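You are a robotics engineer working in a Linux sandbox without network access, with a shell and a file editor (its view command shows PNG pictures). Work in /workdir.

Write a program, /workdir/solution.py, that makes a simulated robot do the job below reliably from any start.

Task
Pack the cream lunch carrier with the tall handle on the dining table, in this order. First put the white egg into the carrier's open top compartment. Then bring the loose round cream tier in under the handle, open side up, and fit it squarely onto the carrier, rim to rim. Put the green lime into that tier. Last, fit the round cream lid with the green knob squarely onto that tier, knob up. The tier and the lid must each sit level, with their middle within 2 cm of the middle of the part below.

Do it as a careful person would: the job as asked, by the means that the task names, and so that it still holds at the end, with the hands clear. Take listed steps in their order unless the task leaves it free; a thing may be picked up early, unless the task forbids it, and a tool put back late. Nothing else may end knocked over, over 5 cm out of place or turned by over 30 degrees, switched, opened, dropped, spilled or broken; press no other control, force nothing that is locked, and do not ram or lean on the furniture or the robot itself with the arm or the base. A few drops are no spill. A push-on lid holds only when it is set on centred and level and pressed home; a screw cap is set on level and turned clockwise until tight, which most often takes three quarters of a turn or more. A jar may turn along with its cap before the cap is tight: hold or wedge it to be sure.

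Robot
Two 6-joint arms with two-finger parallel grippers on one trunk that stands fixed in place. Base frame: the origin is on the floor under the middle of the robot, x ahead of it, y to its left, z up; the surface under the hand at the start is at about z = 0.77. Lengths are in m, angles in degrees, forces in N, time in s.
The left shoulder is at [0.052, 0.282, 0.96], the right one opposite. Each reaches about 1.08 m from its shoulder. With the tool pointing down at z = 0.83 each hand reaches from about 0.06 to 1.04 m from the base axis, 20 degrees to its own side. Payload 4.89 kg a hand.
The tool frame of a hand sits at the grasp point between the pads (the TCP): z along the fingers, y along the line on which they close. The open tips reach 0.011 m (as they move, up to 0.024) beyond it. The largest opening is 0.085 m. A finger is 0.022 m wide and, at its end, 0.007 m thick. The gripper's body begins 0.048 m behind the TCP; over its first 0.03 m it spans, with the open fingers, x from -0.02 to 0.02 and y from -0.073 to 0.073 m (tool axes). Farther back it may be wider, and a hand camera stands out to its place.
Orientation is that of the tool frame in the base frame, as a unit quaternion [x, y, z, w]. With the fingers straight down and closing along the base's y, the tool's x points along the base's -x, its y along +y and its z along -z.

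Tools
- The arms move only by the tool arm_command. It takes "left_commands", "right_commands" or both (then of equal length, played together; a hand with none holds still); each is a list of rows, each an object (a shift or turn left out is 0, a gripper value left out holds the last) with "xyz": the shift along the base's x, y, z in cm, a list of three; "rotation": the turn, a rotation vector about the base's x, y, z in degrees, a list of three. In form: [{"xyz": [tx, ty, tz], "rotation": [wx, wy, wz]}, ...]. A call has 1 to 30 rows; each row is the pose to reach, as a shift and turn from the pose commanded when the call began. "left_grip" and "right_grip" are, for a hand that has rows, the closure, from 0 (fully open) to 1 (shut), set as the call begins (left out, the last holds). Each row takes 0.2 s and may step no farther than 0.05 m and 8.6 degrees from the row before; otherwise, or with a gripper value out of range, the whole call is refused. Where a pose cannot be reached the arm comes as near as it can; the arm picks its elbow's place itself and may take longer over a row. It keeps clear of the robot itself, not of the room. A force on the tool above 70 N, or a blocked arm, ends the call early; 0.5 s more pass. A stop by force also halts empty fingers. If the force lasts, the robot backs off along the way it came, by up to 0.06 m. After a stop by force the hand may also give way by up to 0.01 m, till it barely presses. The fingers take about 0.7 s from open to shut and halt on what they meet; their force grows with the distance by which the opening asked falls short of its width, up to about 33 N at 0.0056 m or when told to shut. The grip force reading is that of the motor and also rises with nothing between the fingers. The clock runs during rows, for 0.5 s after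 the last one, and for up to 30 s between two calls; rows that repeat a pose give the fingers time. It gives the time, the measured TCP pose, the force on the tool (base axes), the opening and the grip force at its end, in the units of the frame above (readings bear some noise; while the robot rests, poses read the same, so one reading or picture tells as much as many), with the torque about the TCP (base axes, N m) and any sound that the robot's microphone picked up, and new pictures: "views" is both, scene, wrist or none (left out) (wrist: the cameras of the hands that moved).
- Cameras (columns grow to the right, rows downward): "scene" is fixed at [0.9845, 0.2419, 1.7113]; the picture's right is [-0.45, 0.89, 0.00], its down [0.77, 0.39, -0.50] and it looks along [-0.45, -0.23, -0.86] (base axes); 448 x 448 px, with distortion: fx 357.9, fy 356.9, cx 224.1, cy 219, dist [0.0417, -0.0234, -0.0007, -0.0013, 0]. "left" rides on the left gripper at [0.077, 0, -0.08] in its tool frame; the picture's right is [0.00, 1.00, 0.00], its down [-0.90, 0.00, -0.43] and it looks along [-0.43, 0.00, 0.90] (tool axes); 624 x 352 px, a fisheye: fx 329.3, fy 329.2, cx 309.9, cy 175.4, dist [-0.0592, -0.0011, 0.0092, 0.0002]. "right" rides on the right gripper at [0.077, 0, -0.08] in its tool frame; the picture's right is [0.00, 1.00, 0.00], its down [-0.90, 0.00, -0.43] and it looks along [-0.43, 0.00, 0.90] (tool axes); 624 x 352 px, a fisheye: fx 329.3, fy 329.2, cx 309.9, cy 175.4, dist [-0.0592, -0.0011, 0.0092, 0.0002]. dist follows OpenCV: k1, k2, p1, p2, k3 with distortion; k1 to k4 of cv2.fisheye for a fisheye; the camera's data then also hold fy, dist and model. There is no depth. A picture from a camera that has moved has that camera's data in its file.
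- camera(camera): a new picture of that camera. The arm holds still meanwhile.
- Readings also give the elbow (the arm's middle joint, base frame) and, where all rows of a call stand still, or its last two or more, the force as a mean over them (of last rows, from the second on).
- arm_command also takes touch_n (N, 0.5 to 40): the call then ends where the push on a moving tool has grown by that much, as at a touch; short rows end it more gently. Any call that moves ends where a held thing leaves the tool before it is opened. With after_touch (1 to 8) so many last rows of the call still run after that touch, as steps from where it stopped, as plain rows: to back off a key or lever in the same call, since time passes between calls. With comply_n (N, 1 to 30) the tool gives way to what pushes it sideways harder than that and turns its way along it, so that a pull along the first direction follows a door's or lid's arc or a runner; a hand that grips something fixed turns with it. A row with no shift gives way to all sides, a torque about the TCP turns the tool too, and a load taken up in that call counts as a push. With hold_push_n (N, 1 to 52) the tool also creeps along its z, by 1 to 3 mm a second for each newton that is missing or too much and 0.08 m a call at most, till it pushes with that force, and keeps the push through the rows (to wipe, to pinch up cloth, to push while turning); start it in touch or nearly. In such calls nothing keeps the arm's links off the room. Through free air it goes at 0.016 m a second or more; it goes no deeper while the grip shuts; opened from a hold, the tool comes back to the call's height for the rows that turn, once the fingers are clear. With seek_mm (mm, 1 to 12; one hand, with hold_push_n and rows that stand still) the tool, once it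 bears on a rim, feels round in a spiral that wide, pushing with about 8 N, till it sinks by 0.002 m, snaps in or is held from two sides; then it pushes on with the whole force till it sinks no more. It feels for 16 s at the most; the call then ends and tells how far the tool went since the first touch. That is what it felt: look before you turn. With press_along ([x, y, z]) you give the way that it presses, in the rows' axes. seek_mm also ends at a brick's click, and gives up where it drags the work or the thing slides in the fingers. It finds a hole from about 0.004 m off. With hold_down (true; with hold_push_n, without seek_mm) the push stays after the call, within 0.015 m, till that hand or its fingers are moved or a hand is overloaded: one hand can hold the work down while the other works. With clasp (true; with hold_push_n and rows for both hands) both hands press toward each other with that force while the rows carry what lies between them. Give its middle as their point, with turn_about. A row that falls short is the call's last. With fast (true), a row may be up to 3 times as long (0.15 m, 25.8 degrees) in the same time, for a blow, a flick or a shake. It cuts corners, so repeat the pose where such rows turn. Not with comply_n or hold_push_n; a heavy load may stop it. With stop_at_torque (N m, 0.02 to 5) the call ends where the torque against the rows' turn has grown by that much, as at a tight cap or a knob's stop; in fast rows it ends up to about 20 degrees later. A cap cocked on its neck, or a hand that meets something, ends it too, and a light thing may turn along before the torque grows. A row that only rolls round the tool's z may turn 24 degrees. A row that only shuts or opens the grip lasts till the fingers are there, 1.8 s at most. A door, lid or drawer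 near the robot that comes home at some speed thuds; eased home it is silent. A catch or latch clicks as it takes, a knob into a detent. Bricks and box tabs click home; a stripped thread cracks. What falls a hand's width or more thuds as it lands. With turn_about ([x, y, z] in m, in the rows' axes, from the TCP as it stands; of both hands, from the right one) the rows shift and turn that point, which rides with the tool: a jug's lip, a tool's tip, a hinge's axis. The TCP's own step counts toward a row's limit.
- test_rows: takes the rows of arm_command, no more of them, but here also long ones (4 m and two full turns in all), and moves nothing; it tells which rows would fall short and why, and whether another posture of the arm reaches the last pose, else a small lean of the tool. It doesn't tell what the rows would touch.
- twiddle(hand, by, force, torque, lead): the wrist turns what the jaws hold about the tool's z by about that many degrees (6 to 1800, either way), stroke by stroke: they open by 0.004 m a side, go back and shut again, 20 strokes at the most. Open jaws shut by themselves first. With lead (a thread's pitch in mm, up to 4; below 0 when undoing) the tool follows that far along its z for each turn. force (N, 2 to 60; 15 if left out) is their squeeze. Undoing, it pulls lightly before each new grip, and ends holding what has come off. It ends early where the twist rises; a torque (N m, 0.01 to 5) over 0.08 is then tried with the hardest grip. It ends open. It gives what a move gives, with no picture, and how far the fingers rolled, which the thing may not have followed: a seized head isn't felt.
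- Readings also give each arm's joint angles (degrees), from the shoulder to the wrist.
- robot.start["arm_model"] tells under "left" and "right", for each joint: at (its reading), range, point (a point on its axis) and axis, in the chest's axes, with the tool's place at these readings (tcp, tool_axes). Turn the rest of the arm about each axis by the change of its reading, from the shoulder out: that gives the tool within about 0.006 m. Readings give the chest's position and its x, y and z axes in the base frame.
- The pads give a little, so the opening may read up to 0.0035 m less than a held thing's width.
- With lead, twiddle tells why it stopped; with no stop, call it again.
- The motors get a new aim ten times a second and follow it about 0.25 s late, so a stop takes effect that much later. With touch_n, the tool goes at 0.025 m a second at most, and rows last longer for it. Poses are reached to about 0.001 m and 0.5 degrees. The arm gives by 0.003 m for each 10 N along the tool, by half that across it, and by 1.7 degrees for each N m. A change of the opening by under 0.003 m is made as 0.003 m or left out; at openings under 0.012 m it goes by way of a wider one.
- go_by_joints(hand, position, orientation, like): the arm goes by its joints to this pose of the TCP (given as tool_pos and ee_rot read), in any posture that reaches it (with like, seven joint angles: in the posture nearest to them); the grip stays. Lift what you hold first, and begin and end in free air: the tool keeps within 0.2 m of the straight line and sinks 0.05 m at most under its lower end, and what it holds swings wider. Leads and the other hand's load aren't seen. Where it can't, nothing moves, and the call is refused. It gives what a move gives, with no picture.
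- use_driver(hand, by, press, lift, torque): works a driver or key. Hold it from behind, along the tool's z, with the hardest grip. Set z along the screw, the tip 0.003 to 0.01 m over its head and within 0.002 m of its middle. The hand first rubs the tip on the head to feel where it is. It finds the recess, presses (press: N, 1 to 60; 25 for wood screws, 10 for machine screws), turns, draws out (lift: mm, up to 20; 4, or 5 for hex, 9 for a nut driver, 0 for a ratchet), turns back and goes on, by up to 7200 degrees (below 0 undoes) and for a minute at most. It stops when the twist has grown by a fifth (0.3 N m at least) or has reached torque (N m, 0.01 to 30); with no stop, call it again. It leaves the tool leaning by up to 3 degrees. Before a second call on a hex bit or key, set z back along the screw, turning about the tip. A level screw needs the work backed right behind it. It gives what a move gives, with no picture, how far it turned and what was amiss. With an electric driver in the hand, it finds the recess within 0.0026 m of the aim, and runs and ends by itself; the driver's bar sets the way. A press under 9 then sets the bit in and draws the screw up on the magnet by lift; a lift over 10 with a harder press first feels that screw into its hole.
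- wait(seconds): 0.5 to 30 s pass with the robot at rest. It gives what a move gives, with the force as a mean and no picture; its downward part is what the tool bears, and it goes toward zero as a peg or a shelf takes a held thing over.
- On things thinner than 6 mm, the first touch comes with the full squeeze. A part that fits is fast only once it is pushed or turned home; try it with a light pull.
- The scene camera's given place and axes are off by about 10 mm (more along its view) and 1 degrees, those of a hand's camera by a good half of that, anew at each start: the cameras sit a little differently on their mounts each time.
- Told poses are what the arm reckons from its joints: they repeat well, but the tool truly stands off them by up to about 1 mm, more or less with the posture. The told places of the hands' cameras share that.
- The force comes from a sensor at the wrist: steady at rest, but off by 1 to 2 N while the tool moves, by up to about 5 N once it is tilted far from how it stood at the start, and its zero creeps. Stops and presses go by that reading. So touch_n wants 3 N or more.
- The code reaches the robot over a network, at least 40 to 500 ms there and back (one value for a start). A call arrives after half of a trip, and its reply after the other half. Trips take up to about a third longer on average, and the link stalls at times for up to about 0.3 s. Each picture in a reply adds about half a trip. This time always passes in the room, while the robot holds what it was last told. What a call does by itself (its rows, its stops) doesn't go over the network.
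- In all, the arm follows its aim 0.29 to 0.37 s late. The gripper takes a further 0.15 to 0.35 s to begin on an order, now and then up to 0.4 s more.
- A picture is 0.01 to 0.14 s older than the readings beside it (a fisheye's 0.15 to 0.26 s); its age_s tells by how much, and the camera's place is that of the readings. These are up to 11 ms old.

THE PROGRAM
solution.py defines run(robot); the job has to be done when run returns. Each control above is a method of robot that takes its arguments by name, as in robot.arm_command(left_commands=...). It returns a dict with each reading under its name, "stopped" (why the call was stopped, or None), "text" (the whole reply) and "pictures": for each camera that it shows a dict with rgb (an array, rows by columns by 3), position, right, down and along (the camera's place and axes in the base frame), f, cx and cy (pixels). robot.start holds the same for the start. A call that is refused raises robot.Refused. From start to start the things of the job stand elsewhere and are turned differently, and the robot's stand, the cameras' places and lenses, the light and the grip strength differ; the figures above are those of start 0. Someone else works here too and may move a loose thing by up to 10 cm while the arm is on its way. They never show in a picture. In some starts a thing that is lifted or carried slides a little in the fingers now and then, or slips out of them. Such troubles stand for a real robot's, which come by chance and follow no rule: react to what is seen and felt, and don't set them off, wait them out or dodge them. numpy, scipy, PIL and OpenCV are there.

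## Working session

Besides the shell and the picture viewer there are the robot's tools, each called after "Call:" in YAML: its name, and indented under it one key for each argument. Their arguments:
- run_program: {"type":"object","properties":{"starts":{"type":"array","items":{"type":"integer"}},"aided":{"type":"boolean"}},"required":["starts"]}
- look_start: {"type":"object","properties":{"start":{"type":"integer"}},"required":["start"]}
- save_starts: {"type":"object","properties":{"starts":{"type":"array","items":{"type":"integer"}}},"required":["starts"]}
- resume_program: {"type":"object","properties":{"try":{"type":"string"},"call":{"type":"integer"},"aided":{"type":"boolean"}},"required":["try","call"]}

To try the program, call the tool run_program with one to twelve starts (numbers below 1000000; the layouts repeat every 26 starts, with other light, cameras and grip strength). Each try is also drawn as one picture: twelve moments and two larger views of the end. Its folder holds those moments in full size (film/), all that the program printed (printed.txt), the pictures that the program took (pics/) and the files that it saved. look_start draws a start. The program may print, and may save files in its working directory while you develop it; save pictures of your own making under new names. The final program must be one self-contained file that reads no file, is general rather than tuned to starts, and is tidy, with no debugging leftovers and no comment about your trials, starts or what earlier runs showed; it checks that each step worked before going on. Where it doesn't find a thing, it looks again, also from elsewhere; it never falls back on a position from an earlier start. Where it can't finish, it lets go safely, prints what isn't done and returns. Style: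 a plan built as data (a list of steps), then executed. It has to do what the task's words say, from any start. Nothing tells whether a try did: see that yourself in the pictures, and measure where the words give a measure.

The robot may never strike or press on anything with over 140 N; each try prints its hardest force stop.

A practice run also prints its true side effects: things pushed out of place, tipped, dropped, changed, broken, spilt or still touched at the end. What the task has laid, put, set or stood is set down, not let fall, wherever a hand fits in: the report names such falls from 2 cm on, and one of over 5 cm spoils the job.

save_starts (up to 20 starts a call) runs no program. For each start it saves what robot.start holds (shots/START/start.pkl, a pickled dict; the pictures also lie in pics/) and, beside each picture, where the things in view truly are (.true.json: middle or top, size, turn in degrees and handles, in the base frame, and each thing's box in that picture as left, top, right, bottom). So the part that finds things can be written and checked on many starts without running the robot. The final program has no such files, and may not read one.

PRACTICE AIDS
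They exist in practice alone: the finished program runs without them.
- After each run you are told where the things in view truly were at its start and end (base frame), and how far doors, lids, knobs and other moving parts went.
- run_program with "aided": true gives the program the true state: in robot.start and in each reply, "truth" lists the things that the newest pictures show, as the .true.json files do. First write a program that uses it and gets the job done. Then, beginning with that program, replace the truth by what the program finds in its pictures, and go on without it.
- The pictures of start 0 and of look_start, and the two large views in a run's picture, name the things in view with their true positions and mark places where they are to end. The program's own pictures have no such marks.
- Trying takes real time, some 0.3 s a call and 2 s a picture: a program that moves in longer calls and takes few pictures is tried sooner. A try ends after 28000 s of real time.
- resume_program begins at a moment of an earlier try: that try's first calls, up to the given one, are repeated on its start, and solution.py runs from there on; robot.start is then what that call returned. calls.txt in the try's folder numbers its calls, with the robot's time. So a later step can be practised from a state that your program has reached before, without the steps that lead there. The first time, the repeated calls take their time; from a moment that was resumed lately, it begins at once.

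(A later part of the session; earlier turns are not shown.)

```bash
cd /workdir/dev && wc -l parts/*.py && cat parts/a_base.py parts/b_hand.py parts/f_grip.py parts/g_plan.py
```

```text
  120 parts/a_base.py
   28 parts/b_hand.py
  358 parts/c_see.py
   79 parts/d_world.py
  196 parts/e_arm.py
   64 parts/f_grip.py
   57 parts/g_plan.py
  409 parts/h_job.py
 1311 total
"""Pack the lunch carrier: egg, tier, lime, lid.

The things are found by fitting their shapes to the hand cameras' pictures.  Grasps and
ways are checked against a model of the arm and a map of what stands on the table.  All
that goes into the carrier is brought in from the side, under the handle.
"""
from contextlib import suppress
from copy import copy
from dataclasses import dataclass, field, replace
from itertools import islice, product

import cv2
import numpy as np
from scipy import ndimage
from scipy.spatial.transform import Rotation

# Sizes in metres.  Heights within a thing count from its foot.
TABLE = 0.77
TIER_RADIUS, TIER_BORE, TIER_HEIGHT, TIER_FLOOR, TIER_FOOT = 0.078, 0.072, 0.059, 0.010, 0.005
TIER_PITCH = TIER_HEIGHT - TIER_FOOT
POST_OFFSET, BAR_HEIGHT, ROD_RADIUS = 0.0915, 0.2625, 0.0045
LID_RADIUS, LID_PLUG, KNOB_RADIUS, KNOB_FOOT, KNOB_TOP = 0.079, 0.006, 0.0112, 0.032, 0.045
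EGG_HALF = np.array([0.0288, 0.0214, 0.0193])
LIME_HALF = np.array([0.0211, 0.0211, 0.0186])
FULL_OPENING = 0.085
UP = np.array([0.0, 0.0, 1.0])
DOWNWARD = np.diag([-1.0, 1.0, -1.0])


class Setback(Exception):
    """A move or a check didn't come out as meant."""


# ------------------------------------------------------------------ geometry

def unit(v):
    return v / np.maximum(np.linalg.norm(v, axis=-1, keepdims=True), 1e-12)


def turn(rotvec):
    return Rotation.from_rotvec(rotvec).as_matrix()


def heading(degrees):
    angle = np.radians(degrees)
    return np.stack([np.cos(angle), np.sin(angle), np.zeros_like(angle)], axis=-1)


def bearing(v):
    return np.degrees(np.arctan2(v[..., 1], v[..., 0]))


def apart(a, b):
    """The distance as seen from above."""
    return np.linalg.norm((a - b)[..., :2], axis=-1)


def wrap(degrees):
    return (degrees + 180.0) % 360.0 - 180.0


@dataclass
class Pose:
    """A place and axes (as columns)."""
    at: np.ndarray
    axes: np.ndarray = field(default_factory=lambda: np.eye(3))

    def __call__(self, points):
        return points @ self.axes.T + self.at

    def __matmul__(self, other):
        return Pose(self(other.at), self.axes @ other.axes)

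    def inverse(self):
        return Pose(-self.at @ self.axes, self.axes.T)

    def nudged(self, change):
        return Pose(self.at + change[:3], turn(change[3:]) @ self.axes)

    @property
    def yaw(self):
        return bearing(self.axes[:, 0])

    @property
    def tilt(self):
        return np.degrees(np.arccos(np.clip(self.axes[2, 2], -1.0, 1.0)))


def differ(a, b, distance, degrees):
    return (np.linalg.norm(a.at - b.at) > distance
            or Rotation.from_matrix(a.axes @ b.axes.T).magnitude() > np.radians(degrees))


def shifted(pose, shift):
    return Pose(pose.at + shift, pose.axes)


def upright(at, yaw=0.0):
    return Pose(np.array(at, float), turn(np.radians(yaw) * UP))


def tool_axes(angles):
    """From yaw, tilt and lean.  All 0 is straight down; a tilt swings the fingers toward the yaw."""
    return Rotation.from_euler("ZYX", np.multiply(angles, (1, -1, 1)), degrees=True).as_matrix() @ DOWNWARD


def ring(radius, height, count=48):
    a = np.arange(count) * 2 * np.pi / count
    return np.column_stack([radius * np.cos(a), radius * np.sin(a), np.full(count, height)])


def lathe(profile, count=48):
    return np.vstack([ring(radius, height, count) for radius, height in profile])


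def ovoid(half):
    a = np.radians(np.arange(-85, 86, 10))
    return lathe(zip(np.cos(a), np.sin(a)), 32) * half + half[2] * UP


# ------------------------------------------------------------------ the hand's shape

PAD_BALLS = 12


def finger_reach(opening):
    """How far the finger tips stand out beyond the TCP."""
    return -0.0332 + np.sqrt(0.0575 ** 2 - (opening / 2 - 0.0055) ** 2)


def hand_balls(opening):
    """Balls (x, y, z, radius; tool axes) that fill the hand: first the pads, then the rest."""
    tip, side = finger_reach(opening), opening / 2
    knuckle = np.array([side + 0.025, tip - 0.051])
    crank = np.array([0.055 + 0.08 * opening, tip - 0.099])
    pads, links = [], []
    for s, x in product((-1, 1), (-1, 1)):
        pads += [(0.007 * x, s * (side + 0.0035), tip - back, 0.004) for back in (0.004, 0.013, 0.022)]
        links += [(0.006 * x, s * (side + 0.006), tip - 0.034, 0.007),
                  (0.011 * x, s * (side + 0.007), tip - 0.047, 0.008),
                  (0.008 * x, s * (side * 0.6 + 0.010), tip - 0.066, 0.012)]
        links += [(0.006 * x, s * y, z, 0.008) for y, z in np.linspace(knuckle, crank, 4)]
    body = [(0, y, z, 0.021) for y in (-0.024, 0, 0.024) for z in (-0.070, -0.088)]
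    body += [(0, 0, z, 0.041) for z in (-0.120, -0.145, -0.170, -0.195)]
    camera = [(0.083, 0, -0.092, 0.025), (0.052, 0, -0.108, 0.012)]
    return np.array(pads + links + body + camera)


# ------------------------------------------------------------------ grips

@dataclass
class Grip:
    """A tool pose in the frame of the thing, and the opening that the hand comes down with."""
    pose: Pose
    opening: float
    cost: float = 0.0
    packs: bool = True    # whether the thing can go into the carrier when held so
    wider: float = 0.0    # how much wider the thing is here than at its usual grip


def ball_hold(yaw, tilt, lean=0.0):
    """The pads' ends round the middle of the egg or lime."""
    axes = tool_axes((yaw, tilt, lean))
    return Pose(EGG_HALF[2] * UP - (0.012 + 0.0002 * abs(lean)) * axes[:, 2], axes)


def ball_grips(askew):
    return [Grip(ball_hold(side + off, tilt, lean), opening,
                 0.2 * abs(tilt - 15) + 0.4 * abs(lean) + cost + 300 * (0.072 - opening))
            for side, (off, cost), tilt, lean, opening
            in product((0, 180), askew, (-30, -15, 0, 15, 30), (-15, 0, 15), (0.072, 0.058))]


def wall_hold(yaw, side=1):
    """The tier's wall between the pads, from above."""
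    return Pose(0.045 * UP - side * 0.0745 * heading(yaw + 90), tool_axes((yaw, 0, 0)))


def knob_hold(yaw, tilt):
    """The knob between the pads, whose lowest corners stay just off the lid."""
    axes = tool_axes((yaw, tilt, 0))
    middle = np.array([0.011 * tilt / 50, 0, finger_reach(2 * KNOB_RADIUS)])
    above = 0.0005 + (0.011 - middle[0]) * np.sin(np.radians(tilt))
    return Pose((KNOB_FOOT + above) * UP - axes @ middle, axes)


AROUND = range(0, 360, 15)
EGG_GRIPS = ball_grips([(off, 0.4 * abs(off)) for off in (-24, -12, 0, 12, 24)])
EGG_GRIPS += [replace(grip, packs=False, wider=0.015) for grip in ball_grips([(off, 40.0) for off in (78, 90, 102)])
              if grip.opening > 0.07]
LIME_GRIPS = ball_grips([(off, 0.0) for off in range(0, 180, 15)])
TIER_GRIPS = [Grip(wall_hold(yaw, side), 0.034, packs=side > 0) for yaw in AROUND for side in (1, -1)]
LID_GRIPS = [Grip(knob_hold(yaw, tilt), 0.046, packs=tilt == 50) for yaw in AROUND for tilt in (0, 25, 50)]
HOVER = 0.05


def choose_grip(scene, arm, thing, grips, least=0.006):
    """The grip with most room round it and least strain in the wrist, or None."""
    best, lowest = None, np.inf
    for opening in {grip.opening for grip in grips}:
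        group = [grip for grip in grips if grip.opening == opening]
        stances = np.array([arm.stance(thing.pose @ grip.pose) for grip in group])
        room = np.min([gaps(scene, arm, stances + np.append(lift * UP, np.zeros(3)), opening, thing.shape.name)
                       for lift in (0.0, HOVER, 0.15)], axis=0)
        roll = np.abs(stances[:, 3] - bearing(thing.pose.at - arm.base) + arm.inward * 15)
        costs = np.array([grip.cost for grip in group]) + 0.05 * roll - 800 * np.minimum(room, 0.03)
        costs[room < least] = np.inf
        if costs.min() < lowest:
            best, lowest = group[np.argmin(costs)], costs.min()
    return best


# ------------------------------------------------------------------ the plan

@dataclass(eq=False)
class Step:
    """One thing to pack.  Ways are lists of (outward, upward) from the place where it comes to rest."""
    words: str
    shape: Shape
    grips: list
    hold: Pose          # the tool in the thing's frame as it goes in
    side: float         # the tool's yaw from the handle's as it goes in
    close_to: float
    widths: tuple       # the openings at which it is well held
    open_to: float
    rest: float         # its foot above that of the topmost tier
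    way_in: list
    way_out: list
    inside: Shape = None  # how it looks in a tier; None for the things that are stacked

    @property
    def stacks(self):
        return self.inside is None


BALL_WAY = [(0.120, 0.085), (0.035, 0.070), (0.010, 0.026)]
BALL_WAY_OUT = [(0.003, 0.012), (0.025, 0.055), (0.100, 0.075)]

PLAN = [
    Step("put the egg into the top compartment", EGG, EGG_GRIPS, ball_hold(0, 28), side=90,
         close_to=0.038, widths=(0.036, 0.060), open_to=0.051, rest=TIER_FLOOR, inside=EGG_ON_CREAM,
         way_in=BALL_WAY, way_out=BALL_WAY_OUT),
    Step("fit the loose tier onto the carrier", TIER, TIER_GRIPS, wall_hold(0), side=0,
         close_to=0.0, widths=(0.003, 0.016), open_to=0.052, rest=TIER_PITCH,
         way_in=[(0.125, 0.040), (0.090, 0.016), (0.0, 0.016)],
         way_out=[(0.016, 0.002), (0.016, 0.044), (0.075, 0.060)]),
    Step("put the lime into that tier", LIME, LIME_GRIPS, ball_hold(0, 30), side=90,
         close_to=0.036, widths=(0.034, 0.047), open_to=0.050, rest=TIER_FLOOR, inside=LIME,
         way_in=BALL_WAY, way_out=BALL_WAY_OUT),
    Step("fit the lid onto that tier", LID, LID_GRIPS, knob_hold(0, 50), side=90,
         close_to=0.0, widths=(0.015, 0.027), open_to=0.046, rest=TIER_HEIGHT - LID_PLUG,
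         way_in=[(0.125, 0.040), (0.070, 0.014), (0.0, 0.014)], way_out=[(0.010, 0.005), (0.110, 0.030)]),
]

# Places (x, y) and yaws from which each hand surveys the table, first and from elsewhere.
SURVEYS = [
    {"left": [(0.75, 0.11, 45), (0.74, 0.36, -90), (0.38, 0.36, 0)],
     "right": [(0.68, -0.42, 90), (0.72, -0.08, -90), (0.60, 0.08, 60), (0.40, 0.10, 0), (0.40, -0.22, 0)]},
    {"left": [(0.50, 0.05, 100), (0.79, 0.24, -20), (0.60, 0.44, -120), (0.42, 0.22, 20)],
     "right": [(0.50, -0.40, 60), (0.80, -0.30, 110), (0.73, -0.06, 10), (0.48, -0.04, -100), (0.45, -0.25, -10)]},
]
# The middle of the area that is searched, and how far it reaches along x and y.
WORKSPACE = np.array([0.665, 0.025]), np.array([0.415, 0.575])
# Bearings from the handle, elevations and distances from which the left hand watches the carrier.
WATCH_POSTS = [(115, 35, 0.34), (140, 45, 0.36), (100, 45, 0.42)]
ATTEMPTS = 12
TOUCH = 4.0
```

```bash
cd /workdir/dev && cat parts/h_job.py
```

```text
# ------------------------------------------------------------------ doing it

def squared(load):
    """A round thing's pose in the tool frame, spun so that its y lies along the tool's."""
    return load @ upright(np.zeros(3), bearing(load.axes[1]) - 90)


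class Job:
    """The right hand packs; the left one watches it, and hands on what the right one can't take."""

    def __init__(self, robot):
        readings = dict(robot.start)
        self.left, self.right = Arm(robot, readings, "left"), Arm(robot, readings, "right")
        self.scene = Scene()
        self.things = self.scene.things
        self.to_do = list(PLAN)
        self.tiers, self.top = 1, None  # how many tiers the carrier bears, and the pose of the topmost
        self.records = []               # the sightings that the cameras' mounts are worked out from
        self.failed = []                # the tool poses of grasps that came to nothing
        self.surveys = self.misfits = 0

    # -------------------------------------------------------------- moving

    def go(self, arm, pose):
        if differ(arm.pose, pose, 0.002, 1.5):
            arm.follow(find_way(self.scene, arm, pose))

    def park(self, arm):
        self.go(arm, arm.parked)

    def feel(self, arm, step):
        """Check that the thing is still in the hand."""
        if not arm.holds(step.widths):
            arm.held = None
            raise Setback(f"the {step.shape.name} isn't in the hand")

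    # -------------------------------------------------------------- seeing

    def calibrate(self, sightings, reaches=(0.0035, 0.002)):
        """Refine these sightings together with all earlier ones and the cameras' mounts."""
        self.records += [s for s in sightings if s not in self.records]
        for reach in reaches:
            for sighting in sightings:
                sighting.measure(reach)
            adjust(self.records, reach, (self.left.mount, self.right.mount))

    def survey(self):
        """Look over the whole table with both hands, each time from the other set of stations."""
        stations = SURVEYS[self.surveys % len(SURVEYS)]
        self.surveys += 1
        if "carrier" not in self.things:
            for arm in (self.right, self.left):
                arm.slide(shifted(arm.pose, max(0.0, CRUISE - arm.pose.at[2]) * UP), step=0.04)
        views = []
        for arm, other in ((self.left, self.right), (self.right, self.left)):
            self.park(other)
            for x, y, yaw in stations[arm.side]:
                with suppress(Setback):
                    self.go(arm, Pose(np.array([x, y, CRUISE]), tool_axes((yaw, 0, 0))))
                    arm.open_wide()
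                views.append(arm.look())
        self.study(views)

    def study(self, views):
        """Find the things and map the rest.  The first time, the demands rise as the mounts become known."""
        shapes = [carrier_shape(self.tiers)] + [step.shape for step in self.to_do]
        earlier = list(self.records)
        for least in (0.55,) if earlier else (0.1, 0.4, 0.55):
            found = {}
            sightings = [s for shape in shapes for s in spot(shape, views, *WORKSPACE)]
            for s in sorted(sightings, key=merit, reverse=True):
                if s.shape.name not in found and merit(s) > least and stands_free(s, found.values()):
                    found[s.shape.name] = s
            self.records = list(earlier)
            self.calibrate(list(found.values()), [r for r in (0.012, 0.008) if least < 0.2] + [0.005, 0.0035, 0.002])
            for view in views:
                view.mask_fingers()
        if "carrier" not in found:
            self.records = earlier
            raise Setback("the carrier isn't seen")
        self.scene.area, heights = carve(views, found.values())
        self.scene.set_map(heights)
        self.things.clear()
        self.things.update(found)
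        self.see_handle(views)
        self.top = self.see_top(views)

    def see_handle(self, views):
        at = self.things["carrier"].pose.at
        slack = TURNED * (0.02, 0.02, 1, 1, 1, 1)
        best = max((Sighting(HANDLE, upright(at, yaw), views, slack).fit(0.008) for yaw in range(-80, 91, 10)),
                   key=merit)
        if merit(best) > 0.15:
            self.scene.handle_yaw = wrap(2 * best.pose.yaw) / 2

    def see_top(self, views, covered=False):
        """The pose of the carrier's topmost tier, which has some play."""
        guess = upright(self.things["carrier"].pose.at + (self.tiers * TIER_PITCH - TIER_FOOT) * UP)
        top = Sighting(stacked(TIER, covered), guess, views, STANDING).fit(0.008)
        return top.pose if merit(top) > 0.3 and apart(top.pose.at, guess.at) < 0.012 else guess

    def see_again(self, name, views, shape=None):
        """Find a thing where it was or else nearby, with a new shape if given.  Tells whether it is seen."""
        old = self.things[name]
        there = Sighting(shape or old.shape, old.pose, views, np.minimum(old.slack, 0.05)).fit(0.008)
        nearby = spot(there.shape, views, old.pose.at, 0.14) if merit(there) < 0.6 else []
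        others = [thing for thing in self.things.values() if thing is not old]
        new = max([there] + [s for s in nearby if stands_free(s, others)],
                  key=lambda s: merit(s) + 0.15 * (s is there))
        if merit(new) < 0.4:
            return False
        if old.views and not shape and not differ(new.pose, old.pose, 0.005, 15):
            old.views = old.views + views
            new = old
        self.things[name] = new
        if merit(new) > 0.6:
            self.calibrate([new])
        return True

    def watch_carrier(self, covered=False):
        """Pictures from both hands, with the carrier found anew in them."""
        was, arm = self.things["carrier"].pose.at, self.right
        target = was + (self.tiers * TIER_PITCH + 0.05) * UP
        for side, elevation, distance in WATCH_POSTS:
            with suppress(Setback):
                self.go(self.left, looking_at(target, self.scene.handle_yaw + side, elevation, distance))
            views = [self.left.look(), arm.look()]
            clear = list(views)
            if arm.held:
                clear[1] = views[1].without((arm.pose @ arm.load)(arm.held.features[0].cloud))
            if self.see_again("carrier", clear, carrier_shape(self.tiers, covered)):
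                if apart(self.things["carrier"].pose.at, was) > 0.012:
                    self.see_handle(clear)
                self.top = self.see_top(clear, covered)
                return views
        raise Setback("the carrier isn't seen")

    def see_load(self, arm, views):
        """Measure how a tier or lid lies in the fingers."""
        guess = arm.pose @ arm.load
        nudges = np.diag([0.006] * 3 + [0.12] * 3)[:5]
        best = max((Sighting(arm.held, guess.nudged(nudge), views, ANYHOW, guess).fit(0.008)
                    for nudge in (np.zeros(6), *nudges, *-nudges)), key=merit)
        if merit(best) > 0.35:
            arm.load = squared(arm.pose.inverse() @ best.pose)

    def see_in_carrier(self, step):
        """The thing's pose in or on the carrier, or None if it isn't seen there."""
        self.right.open_wide()
        self.go(self.right, looking_at(self.top.at + (step.rest + 0.02) * UP, self.scene.handle_yaw - 90,
                                       40 if step.stacks else 60, 0.30))
        views = self.watch_carrier(covered=step.stacks)
        seat = upright(self.seat(step).at)
        if step.stacks:
            shifts = product((-0.015, 0, 0.015), np.arange(-0.06, 0.02, 0.015), [0])
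            tries = [Sighting(stacked(step.shape), shifted(seat, self.scene.handle.axes @ shift), views, ANYHOW).fit()
                     for shift in shifts]
        else:
            tries = [s for s in spot(step.inside, views, seat.at, 0.03, foot=seat.at[2])
                     if apart(s.pose.at, seat.at) < TIER_BORE - 0.015]
        best = max(tries, key=merit, default=None)
        return best.pose if best and merit(best) > 0.45 else None

    # -------------------------------------------------------------- taking and setting down

    def fetch(self, step):
        """Take the thing from the table; if it can't be taken as it has to go in, move it to a better place."""
        thing = self.things[step.shape.name]
        grips = [grip for grip in step.grips
                 if all(differ(thing.pose @ grip.pose, pose, 0.02, 20) for pose in self.failed)]
        for arm, other, choice in ((self.right, self.left, [grip for grip in grips if grip.packs]),
                                   (self.left, self.right, grips), (self.right, self.left, grips)):
            grip = choose_grip(self.scene, arm, thing, choice)
            if grip:
                self.park(other)
                self.take(arm, step, grip)
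                if arm is self.left or not grip.packs:
                    self.set_down(arm, step)
                return
        del self.things[step.shape.name]
        self.failed.clear()
        raise Setback(f"no hand can get at the {step.shape.name}")

    def take(self, arm, step, grip):
        """Go over the thing, look at it once more, come down feeling, shut the fingers and lift."""
        name = step.shape.name
        planned = self.things[name].pose @ grip.pose
        self.failed.append(planned)
        arm.set_opening(grip.opening)
        self.go(arm, shifted(planned, HOVER * UP))
        try:
            if not self.see_again(name, [arm.look()]):
                del self.things[name]
                raise Setback(f"the {name} isn't where it was")
            target = self.things[name].pose @ grip.pose
            if differ(target, planned, 0.012, 20):
                raise Setback(f"the {name} has moved")
            if arm.slide(shifted(target, 0.9 * HOVER * UP), target, touch=TOUCH, step=0.005):
                raise Setback(f"the hand met something over the {name}")
            self.close_on(arm, step, grip)
            self.failed.pop()
            del self.things[name]
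        finally:
            arm.slide(shifted(arm.pose, HOVER * UP), step=0.01)
        self.feel(arm, step)
        if step.stacks:
            self.see_load(arm, [arm.look()])

    def close_on(self, arm, step, grip):
        """Shut the fingers on the thing, or open them again if it isn't between them."""
        arm.set_opening(step.close_to + grip.wider)
        if arm.squeeze < 8.0 and not step.stacks:
            arm.set_opening(step.close_to + grip.wider - 0.003)
        if not arm.holds(step.widths):
            arm.set_opening(grip.opening)
            raise Setback(f"the fingers missed the {step.shape.name}")
        arm.held, arm.load = step.shape, squared((grip.pose if step.stacks else step.hold).inverse())

    def free_places(self, arm, step):
        """Poses for the load on the open table, where the right hand can take it; the nearest first."""
        inland = ndimage.distance_transform_edt(self.scene.area) * CELL > step.shape.radius + 0.05
        places = np.array([(GRID_X[i], GRID_Y[j], TABLE) for i, j in 5 * np.argwhere(inland[::5, ::5])]).reshape(-1, 3)
        balls = np.column_stack([places + 0.01 * UP, np.full(len(places), step.shape.radius)])
        places = places[self.scene.clearance(balls[:, None]) > 0.05]
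        holds = [Grip(upright(np.zeros(3), yaw) @ arm.load.inverse(), step.open_to) for yaw in AROUND]
        packing = [grip for grip in step.grips if grip.packs]
        for at in places[np.argsort(apart(places, arm.pose(arm.load.at)))]:
            thing = Sighting(step.shape, upright(at), [], step.shape.slack)
            hold = choose_grip(self.scene, arm, thing, holds, 0.025)
            if hold:
                thing.pose = thing.pose @ hold.pose @ arm.load
                if choose_grip(self.scene, self.right, thing, packing, 0.025):
                    yield thing

    def set_down(self, arm, step):
        """Stand the load on the table, feeling for the touch."""
        self.park(self.left if arm is self.right else self.right)
        for thing in islice(self.free_places(arm, step), 0, 24, 4):
            down = thing.pose @ arm.load.inverse()
            try:
                way = find_way(self.scene, arm, shifted(down, 1.5 * HOVER * UP))
            except Setback:
                continue
            arm.follow(way)
            self.feel(arm, step)
            arm.slide(shifted(down, -0.015 * UP), touch=TOUCH, step=0.004)
            if arm.pose.at[2] < down.at[2] + 0.02:
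                self.release(arm, step)
                self.things[step.shape.name] = thing
            arm.slide(shifted(arm.pose, HOVER * UP))
            if not arm.held:
                return
        raise Setback(f"no room to set the {step.shape.name} down")

    def release(self, arm, step):
        arm.set_opening(max(step.open_to, arm.opening + 0.008))
        arm.held = None

    # -------------------------------------------------------------- at the carrier

    def along(self, pose, way):
        return [shifted(pose, up * UP - out * self.scene.handle.axes[:, 1]) for out, up in way]

    def seat(self, step):
        return upright(self.top.at + step.rest * UP, self.scene.handle_yaw + step.side)

    def home(self, step):
        """The tool's pose with its load in place."""
        return self.seat(step) @ self.right.load.inverse()

    def line_up(self, step):
        """Bring the load to the carrier's side and measure both there."""
        arm = self.right
        for _ in range(3):
            self.go(arm, self.along(self.home(step), step.way_in)[0])
            self.feel(arm, step)
            views = self.watch_carrier()
            if step.stacks:
                self.see_load(arm, views)
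                if not self.fits_through(step):
                    self.set_down(arm, step)
                    raise Setback(f"the {step.shape.name} lay askew in the hand")
            if not differ(self.along(self.home(step), step.way_in)[0], arm.pose, 0.015, 6):
                return
        raise Setback(f"the {step.shape.name} can't be lined up")

    def fits_through(self, step):
        """Whether the hand, turned so that its load is level, clears the handle going in and coming out."""
        arm, home = self.right, self.home(step)
        for way, opening in ((step.way_in, arm.opening), ([(0, 0)] + step.way_out, step.open_to)):
            stances = rows_through([arm.stance(pose) for pose in self.along(home, way)], 0.005)
            hand = arm.body(stances, opening)[1][:, PAD_BALLS:len(hand_balls(opening))]
            if self.scene.clearance(hand, "carrier").min() < 0.004:
                return False
        return not differ(home, self.seat(step) @ step.hold, 0.03, 20)

    def place(self, step):
        """Go in under the handle, lower the load till it touches, and let go if it is home."""
        arm, home = self.right, self.home(step)
        way = self.along(home, step.way_in)
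        allowed = 0.024 if not step.stacks else 0.0028 if self.misfits < 2 else 0.012
        try:
            if arm.slide(*way, touch=TOUCH + 1, step=0.005):
                raise Setback(f"the {step.shape.name} met something on the way in")
            touched = arm.slide(shifted(way[-1], (home.at[2] - 0.014 - way[-1].at[2]) * UP), touch=TOUCH, step=0.002)
            self.feel(arm, step)
            if not touched or arm.pose.at[2] > home.at[2] + allowed:
                self.misfits += 1
                raise Setback(f"the {step.shape.name} didn't settle")
        except Setback:
            self.back_out(step, way)
            raise
        self.let_go(step)

    def back_out(self, step, way):
        arm = self.right
        if arm.holds(step.widths):
            behind = [pose for pose in way if (arm.pose.at - pose.at) @ self.scene.handle.axes[:, 1] > -0.003]
            arm.slide(*reversed(behind or way[:1]), step=0.008)
        else:
            self.let_go(step)

    def let_go(self, step):
        self.release(self.right, step)
        self.right.slide(*self.along(self.right.pose, step.way_out), step=0.01)

    def take_back(self, step, pose):
        """Take a tier or lid that lies on the carrier, and draw it out from under the handle."""
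        arm, seat = self.right, self.seat(step)
        grip = Grip(step.hold, step.open_to + 0.008)
        target = pose @ upright(np.zeros(3), seat.yaw - pose.yaw) @ grip.pose
        way = self.along(target, step.way_out)
        arm.set_opening(grip.opening)
        self.go(arm, way[-1])
        try:
            arm.slide(*reversed(way), target, touch=TOUCH, step=0.005)
            self.close_on(arm, step, grip)
        except Setback:
            arm.slide(*way, step=0.01)
            raise
        self.back_out(step, self.along(self.home(step), step.way_in))

    def check(self, step):
        """Tells whether the thing is seen in its place; one that is stacked askew is taken up again."""
        pose = self.see_in_carrier(step)
        if pose is None or not step.stacks:
            return pose is not None
        seat = self.seat(step)
        if apart(pose.at, seat.at) < 0.010 and pose.tilt < 2.5 and pose.at[2] < seat.at[2] + 0.004:
            return True
        self.take_back(step, pose)
        raise Setback(f"the {step.shape.name} sat askew")

    # -------------------------------------------------------------- the steps

    def advance(self, step):
        """Do what the thing's state calls for; tells whether it is then seen in its place."""
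        name = step.shape.name
        for arm in (self.left, self.right):
            if arm.held:
                arm.command(STILL)
                with suppress(Setback):
                    self.feel(arm, step)
        if self.left.held:
            self.set_down(self.left, step)
        if not self.right.held and name not in self.things:
            self.survey()
            if name not in self.things:
                return self.check(step)
        if not self.right.held:
            self.fetch(step)
        if not self.right.held:
            return False
        self.line_up(step)
        self.place(step)
        return self.check(step)

    def carry_out(self, step):
        """Work at a step until it is done or the attempts are used up; tells whether it is done."""
        self.misfits, self.failed = 0, []
        for _ in range(ATTEMPTS):
            try:
                if self.advance(step):
                    self.to_do.remove(step)
                    if step.shape is TIER:
                        self.tiers, self.top = self.tiers + 1, self.seat(step)
                    return True
            except Setback as setback:
                print(f"Trying again to {step.words}: {setback}.")
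        return False

    def finish(self):
        """Leave the hands empty and clear of everything, and tell what isn't done."""
        for arm in (self.left, self.right):
            with suppress(Setback):
                if arm.held:
                    self.set_down(arm, self.to_do[0])
            with suppress(Setback):
                self.park(arm)
        for step in self.to_do:
            print(f"Not done: {step.words}.")


def run(robot):
    job = Job(robot)
    for step in PLAN:
        if not job.carry_out(step):
            break
    job.finish()
```

```bash
cd /workdir/dev && cat parts/d_world.py parts/e_arm.py
```

```text
# ------------------------------------------------------------------ what stands on the table

CELL = 0.008
GRID_X, GRID_Y = np.arange(0.2, 1.15, CELL), np.arange(-0.65, 0.75, CELL)
LEVELS = np.arange(0, 0.23, CELL)


def cells_of(points):
    """The map's indices under these points."""
    return tuple(np.clip(np.rint((points[..., k] - grid[0]) / CELL).astype(int), 0, len(grid) - 1)
                 for k, grid in enumerate((GRID_X, GRID_Y)))


def carve(views, sightings):
    """The table's area, and the heights of all on it but the sighted things.

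    Space is empty where wood shows through it.  What is left counts if it reaches down to the table,
    overhangs something that does, or is a red cap, as a see-through jar shows nothing else.
    """
    space = np.stack(np.broadcast_arrays(GRID_X[:, None], GRID_Y, TABLE + LEVELS[:, None, None]), axis=-1)
    pixels = [v.project(space).reshape(-1, len(GRID_Y), 2) for v in views]

    def votes(layer):
        return np.sum([v.sample(layer, p) > 0.9 for v, p in zip(views, pixels)], axis=0).reshape(space.shape[:3])

    solid = votes("wood") == 0
    patches, count = ndimage.label(ndimage.binary_opening(~solid[0], iterations=2))
    if not count:
        raise Setback("the table isn't seen")
    bare = patches == 1 + np.argmax(np.bincount(patches.ravel())[1:])
    border = cv2.convexHull(np.argwhere(bare)[:, ::-1].astype(np.int32))
    area = ndimage.binary_erosion(cv2.fillConvexPoly(np.zeros(bare.shape, np.uint8), border, 1), iterations=2)
    solid &= area
    for s in sightings:
        solid &= apart(space[0], s.pose.at) > 1.2 * s.shape.radius + 0.015

    tops = (LEVELS + CELL)[:, None, None]
    standing = ndimage.grey_opening(np.cumprod(solid, axis=0).sum(axis=0) * CELL, 2)
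    counted = solid & ((tops <= ndimage.grey_dilation(standing, 7)) | (votes("red") >= 2))
    return area, ndimage.grey_opening(ndimage.grey_closing((counted * tops).max(axis=0), 3), 3)


class Scene:
    """What the arms have to keep off: the table, the map of what is on it, and the job's things."""

    def __init__(self):
        self.things = {}
        self.handle_yaw = 0.0
        self.area = None
        self.set_map(np.zeros((len(GRID_X), len(GRID_Y))))

    def set_map(self, heights):
        heights[0] = LEVELS[-1]  # the robot's stand
        levels = np.arange(0, LEVELS[-1] + 0.1, CELL)
        self.distances = (ndimage.distance_transform_edt(levels >= heights[..., None]) - 0.5) * CELL

    @property
    def handle(self):
        """The carrier's frame: x along the bar, y away from the side that things come in by."""
        return upright(self.things["carrier"].pose.at, self.handle_yaw)

    def clearance(self, balls, skip=None):
        """The least gap to any of each set of balls."""
        points = balls[..., :3]
        cells = (points - (GRID_X[0], GRID_Y[0], TABLE)) / CELL
        gaps = [ndimage.map_coordinates(self.distances, np.moveaxis(cells, -1, 0), order=1, mode="nearest")]
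        for name, thing in self.things.items():
            if name != skip:
                beside = apart(points, thing.pose.at) - thing.shape.radius
                above = points[..., 2] - thing.pose.at[2] - thing.shape.height
                gaps.append(np.hypot(np.maximum(beside, 0), np.maximum(above, 0)))
        if "carrier" in self.things:
            x, y, z = np.moveaxis(self.handle.inverse()(points), -1, 0)
            x, z = np.abs(x) - POST_OFFSET, z - BAR_HEIGHT
            gaps.append(np.hypot(np.hypot(np.maximum(x, 0), np.maximum(z, 0)) + np.minimum(np.maximum(x, z), 0), y)
                        - ROD_RADIUS)
        return np.min(np.min(gaps, axis=0) - balls[..., 3], axis=-1)


# ------------------------------------------------------------------ the arms

UPPER_ARM, FOREARM, WRIST_ASIDE, WRIST_LINK, TOOL_LENGTH, LINK_RADIUS = 0.425, 0.392, 0.134, 0.1, 0.242, 0.052
CAMERA_AT, CAMERA_PITCH = np.array([0.077, 0.0, -0.08]), 25.5
CRUISE = 1.16
STILL = [{"xyz": [0, 0, 0]}] * 2
PARKED = {"left": (0.30, 0.62, 1.20), "right": (0.42, -0.42, CRUISE)}


def rows_through(corners, step):
    """Stances (place, yaw, tilt, lean) along straight lines, `step` metres and 7 degrees apart at most."""
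    rows = []
    for a, b in zip(corners, corners[1:]):
        count = np.ceil(max(np.linalg.norm(b[:3] - a[:3]) / step, np.linalg.norm(b[3:] - a[3:]) / 7.0, 1))
        rows.append(np.linspace(a, b, int(count) + 1)[1:])
    return np.vstack(rows)


class Arm:
    """One arm: its model, its readings and its moves.  `load` is the held thing's pose in the tool frame."""

    def __init__(self, robot, readings, side):
        self.robot, self.readings, self.side = robot, readings, side
        self.base = np.add(readings["chest position"], readings["arm_model"][side]["point"][0])
        self.inward = 1.0 if side == "right" else -1.0
        self.mount = np.zeros(6)
        self.held = self.load = None
        self.parked = Pose(np.array(PARKED[side]), DOWNWARD)

    @property
    def pose(self):
        return Pose(np.array(self.readings[self.side + "_tool_pos"]),
                    Rotation.from_quat(self.readings[self.side + "_ee_rot"]).as_matrix())

    @property
    def opening(self):
        return self.readings[self.side + "_grip_width"]

    @property
    def squeeze(self):
        return self.readings[self.side + "_grasp_force"]

    def facing(self, wrist):
        """The first joint's angle."""
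        aside = np.arcsin(WRIST_ASIDE / np.maximum(apart(wrist, self.base), WRIST_ASIDE))
        return bearing(wrist - self.base) - self.inward * np.degrees(aside)

    def stance(self, pose):
        """A tool pose as place, yaw, tilt and lean, with the yaw that the wrist can roll to."""
        yaw, tilt, lean = Rotation.from_matrix(pose.axes @ DOWNWARD).as_euler("ZYX", degrees=True)
        facing = self.facing(pose.at - TOOL_LENGTH * pose.axes[:, 2])
        return np.append(pose.at, (facing + wrap(yaw - facing), -tilt, lean))

    def body(self, stances, opening):
        """For each stance: the leeway to the joints' limits, and the balls that hand, load and arm fill."""
        at, axes = stances[:, :3], tool_axes(stances[:, 3:])
        along = axes[:, :, 2]
        wrist = at - TOOL_LENGTH * along
        left = heading(self.facing(wrist) + 90)
        link = unit(np.cross(along, left))
        inner = wrist - WRIST_LINK * link
        outer = inner - self.inward * WRIST_ASIDE * left
        span = np.linalg.norm(outer - self.base, axis=1, keepdims=True)
        ray = (outer - self.base) / span
        run = (span ** 2 + UPPER_ARM ** 2 - FOREARM ** 2) / (2 * span)
        elbow = self.base + run * ray + np.sqrt(np.maximum(UPPER_ARM ** 2 - run ** 2, 0)) * np.cross(ray, left)
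        bend = np.degrees(np.arccos(np.abs(np.sum(along * left, axis=1))))
        roll = np.degrees(np.arccos(np.clip(np.sum(-axes[:, :, 0] * link, axis=1), -1, 1)))
        leeway = np.min([span[:, 0] - 0.18, UPPER_ARM + FOREARM - 0.003 - span[:, 0], apart(wrist, self.base) - 0.24,
                         0.002 * (bend - 15), 0.002 * (172 - roll)], axis=0)

        local = hand_balls(opening)
        if self.held:
            local = np.vstack([local, self.load_balls()])
        lines = [(elbow, outer, 10), (outer, inner, 4), (inner, wrist, 4), (wrist, wrist + 0.03 * along, 2)]
        points = [np.einsum("nij,kj->nki", axes, local[:, :3]) + at[:, None]]
        points += [np.linspace(a - 0.02 * unit(b - a), b + 0.02 * unit(b - a), n, axis=1) for a, b, n in lines]
        points = np.concatenate(points, axis=1)
        radii = np.append(local[:, 3], np.full(points.shape[1] - len(local), LINK_RADIUS))
        return leeway, np.dstack([points, np.broadcast_to(radii, points.shape[:2])])

    def load_balls(self):
        radius = self.held.height / 2
        middles = self.load(ring(self.held.radius - 0.85 * radius, radius, 12))
        return np.column_stack([middles, np.full(len(middles), radius)])

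    def command(self, rows, **options):
        try:
            reply = self.robot.arm_command(**{self.side + "_commands": rows}, **options)
        except self.robot.Refused as refusal:
            raise Setback(f"a move was refused ({refusal})")
        self.readings.update(reply)
        return reply["stopped"]

    def follow(self, stances, touch=None):
        """Go through the stances; tells whether a touch of `touch` newtons ended the move."""
        options = {"touch_n": touch} if touch else {}
        stances = np.vstack([stances, stances[-1]])
        for part in np.array_split(stances, np.ceil(len(stances) / 24)):
            now = self.pose
            turns = Rotation.from_matrix(tool_axes(part[:, 3:]) @ now.axes.T).as_rotvec(degrees=True)
            stopped = self.command([{"xyz": (100 * (at - now.at)).tolist(), "rotation": rotation.tolist()}
                                    for at, rotation in zip(part[:, :3], turns)], **options)
            if stopped and touch and "as much as was asked" in stopped:
                return True
            if stopped:
                raise Setback(stopped.split(";")[0])
        if np.linalg.norm(self.pose.at - stances[-1, :3]) > 0.008:
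            raise Setback(f"the {self.side} arm fell short")
        return False

    def slide(self, *poses, touch=None, step=0.02):
        """Go straight from pose to pose."""
        return self.follow(rows_through([self.stance(p) for p in (self.pose, *poses)], step), touch)

    def set_opening(self, opening):
        self.command(STILL, **{self.side + "_grip": max(0.0, 1 - opening / FULL_OPENING)})

    def open_wide(self):
        if self.opening < FULL_OPENING - 0.003:
            self.set_opening(FULL_OPENING)

    def holds(self, widths):
        return widths[0] < self.opening < widths[1] and self.squeeze > 3.0

    def look(self):
        picture = self.robot.camera(camera=self.side)["pictures"][self.side]
        return View(picture, self.mount, self.pose, self.opening)


def looking_at(target, side, elevation, distance):
    """The tool pose whose camera sees the target from that bearing and that angle above it."""
    axes = tool_axes((side + 180, 90 - elevation - CAMERA_PITCH, 0))
    rise = np.radians(elevation)
    return Pose(target + distance * (np.cos(rise) * heading(side) + np.sin(rise) * UP) - axes @ CAMERA_AT, axes)


# ------------------------------------------------------------------ ways

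def gaps(scene, arm, stances, opening, skip=None):
    """How far each stance is from a collision or a joint's limit."""
    leeway, balls = arm.body(np.array(stances), opening)
    return np.minimum(leeway, scene.clearance(balls, skip))


def ceiling(arm, stance):
    """The greatest height over a stance that the arm reaches with ease."""
    raised = stance + np.outer(np.arange(0, 0.5, 0.01), np.append(UP, np.zeros(3)))
    leeway, _ = arm.body(raised, arm.opening)
    return raised[leeway > 0.02, 2].max(initial=stance[2])


def detours(scene, start, goal, offset):
    """Lists of corners: none, or arcs round the carrier's near side for a point at `offset` from the TCP."""
    yield []
    if "carrier" in scene.things:
        middle = scene.handle.at - offset
        first, last = (bearing(stance[:3] - middle) % 360 for stance in (start, goal))
        sides = [a for a in range(120, 241, 30) if min(first, last) < a < max(first, last)]
        for radius, passed in product((0.15, 0.18, 0.21, 0.25, 0.30), range(len(sides))):
            yield [middle + radius * heading(a) for a in sides[passed:]][::1 if first < last else -1]


def drawn_in(arm, stance):
    """Lists of corners: none, or one nearer to the shoulder where the arm is stretched far."""
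    yield []
    if apart(stance[:3], arm.base) > 0.75:
        yield [stance[:3] + 0.15 * unit(arm.base - stance[:3])]


def find_way(scene, arm, goal):
    """Up, across and down to the goal.  An empty hand goes above the things; a load is kept low."""
    start, end = arm.stance(arm.pose), arm.stance(goal)
    offset = goal.axes @ arm.load.at if arm.held else np.zeros(3)
    lowest = max(start[2], end[2]) if arm.held or apart(start, end) < 0.12 else TABLE + 0.28
    levels = [max(lowest, end[2]), *np.arange(lowest, max(lowest, CRUISE) + 0.09, 0.04)]
    ceilings = [ceiling(arm, start), ceiling(arm, end)]
    ways = []
    for level, first, arc, last in product(levels, drawn_in(arm, start), detours(scene, start, end, offset),
                                           drawn_in(arm, end)):
        places = np.array([(x, y, level) for x, y, *_ in (start, *first, *arc, *last, end)])
        places[[0, -1], 2] = np.minimum(level, ceilings)
        run = np.append(0, np.cumsum(apart(places[1:], places[:-1]) + 1e-6))
        across = np.hstack([places, start[3:] + np.outer(run / run[-1], end[3:] - start[3:])])
        climb = abs(level - start[2]) + abs(level - end[2])
        ways.append((run[-1] + (2.5 if arm.held else 0.5) * climb, across))
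    leaving, arriving = gaps(scene, arm, [start, end], arm.opening)
    step = 0.03 if arm.held else 0.04
    for margin, (_, across) in product((0.018, 0.009), sorted(ways, key=lambda way: way[0])):
        legs = [rows_through(corners, step) for corners in ([start, across[0]], across, [across[-1], end])]
        rise, level, fall = (gaps(scene, arm, leg, arm.opening).min() for leg in legs)
        if level > margin and rise > min(0.01, leaving - 0.005) and fall > np.clip(arriving - 0.003, 0.0, 0.01):
            return np.vstack([legs[0], across[0], legs[1], across[-1], legs[2]])
    raise Setback(f"no clear way for the {arm.side} arm")
```

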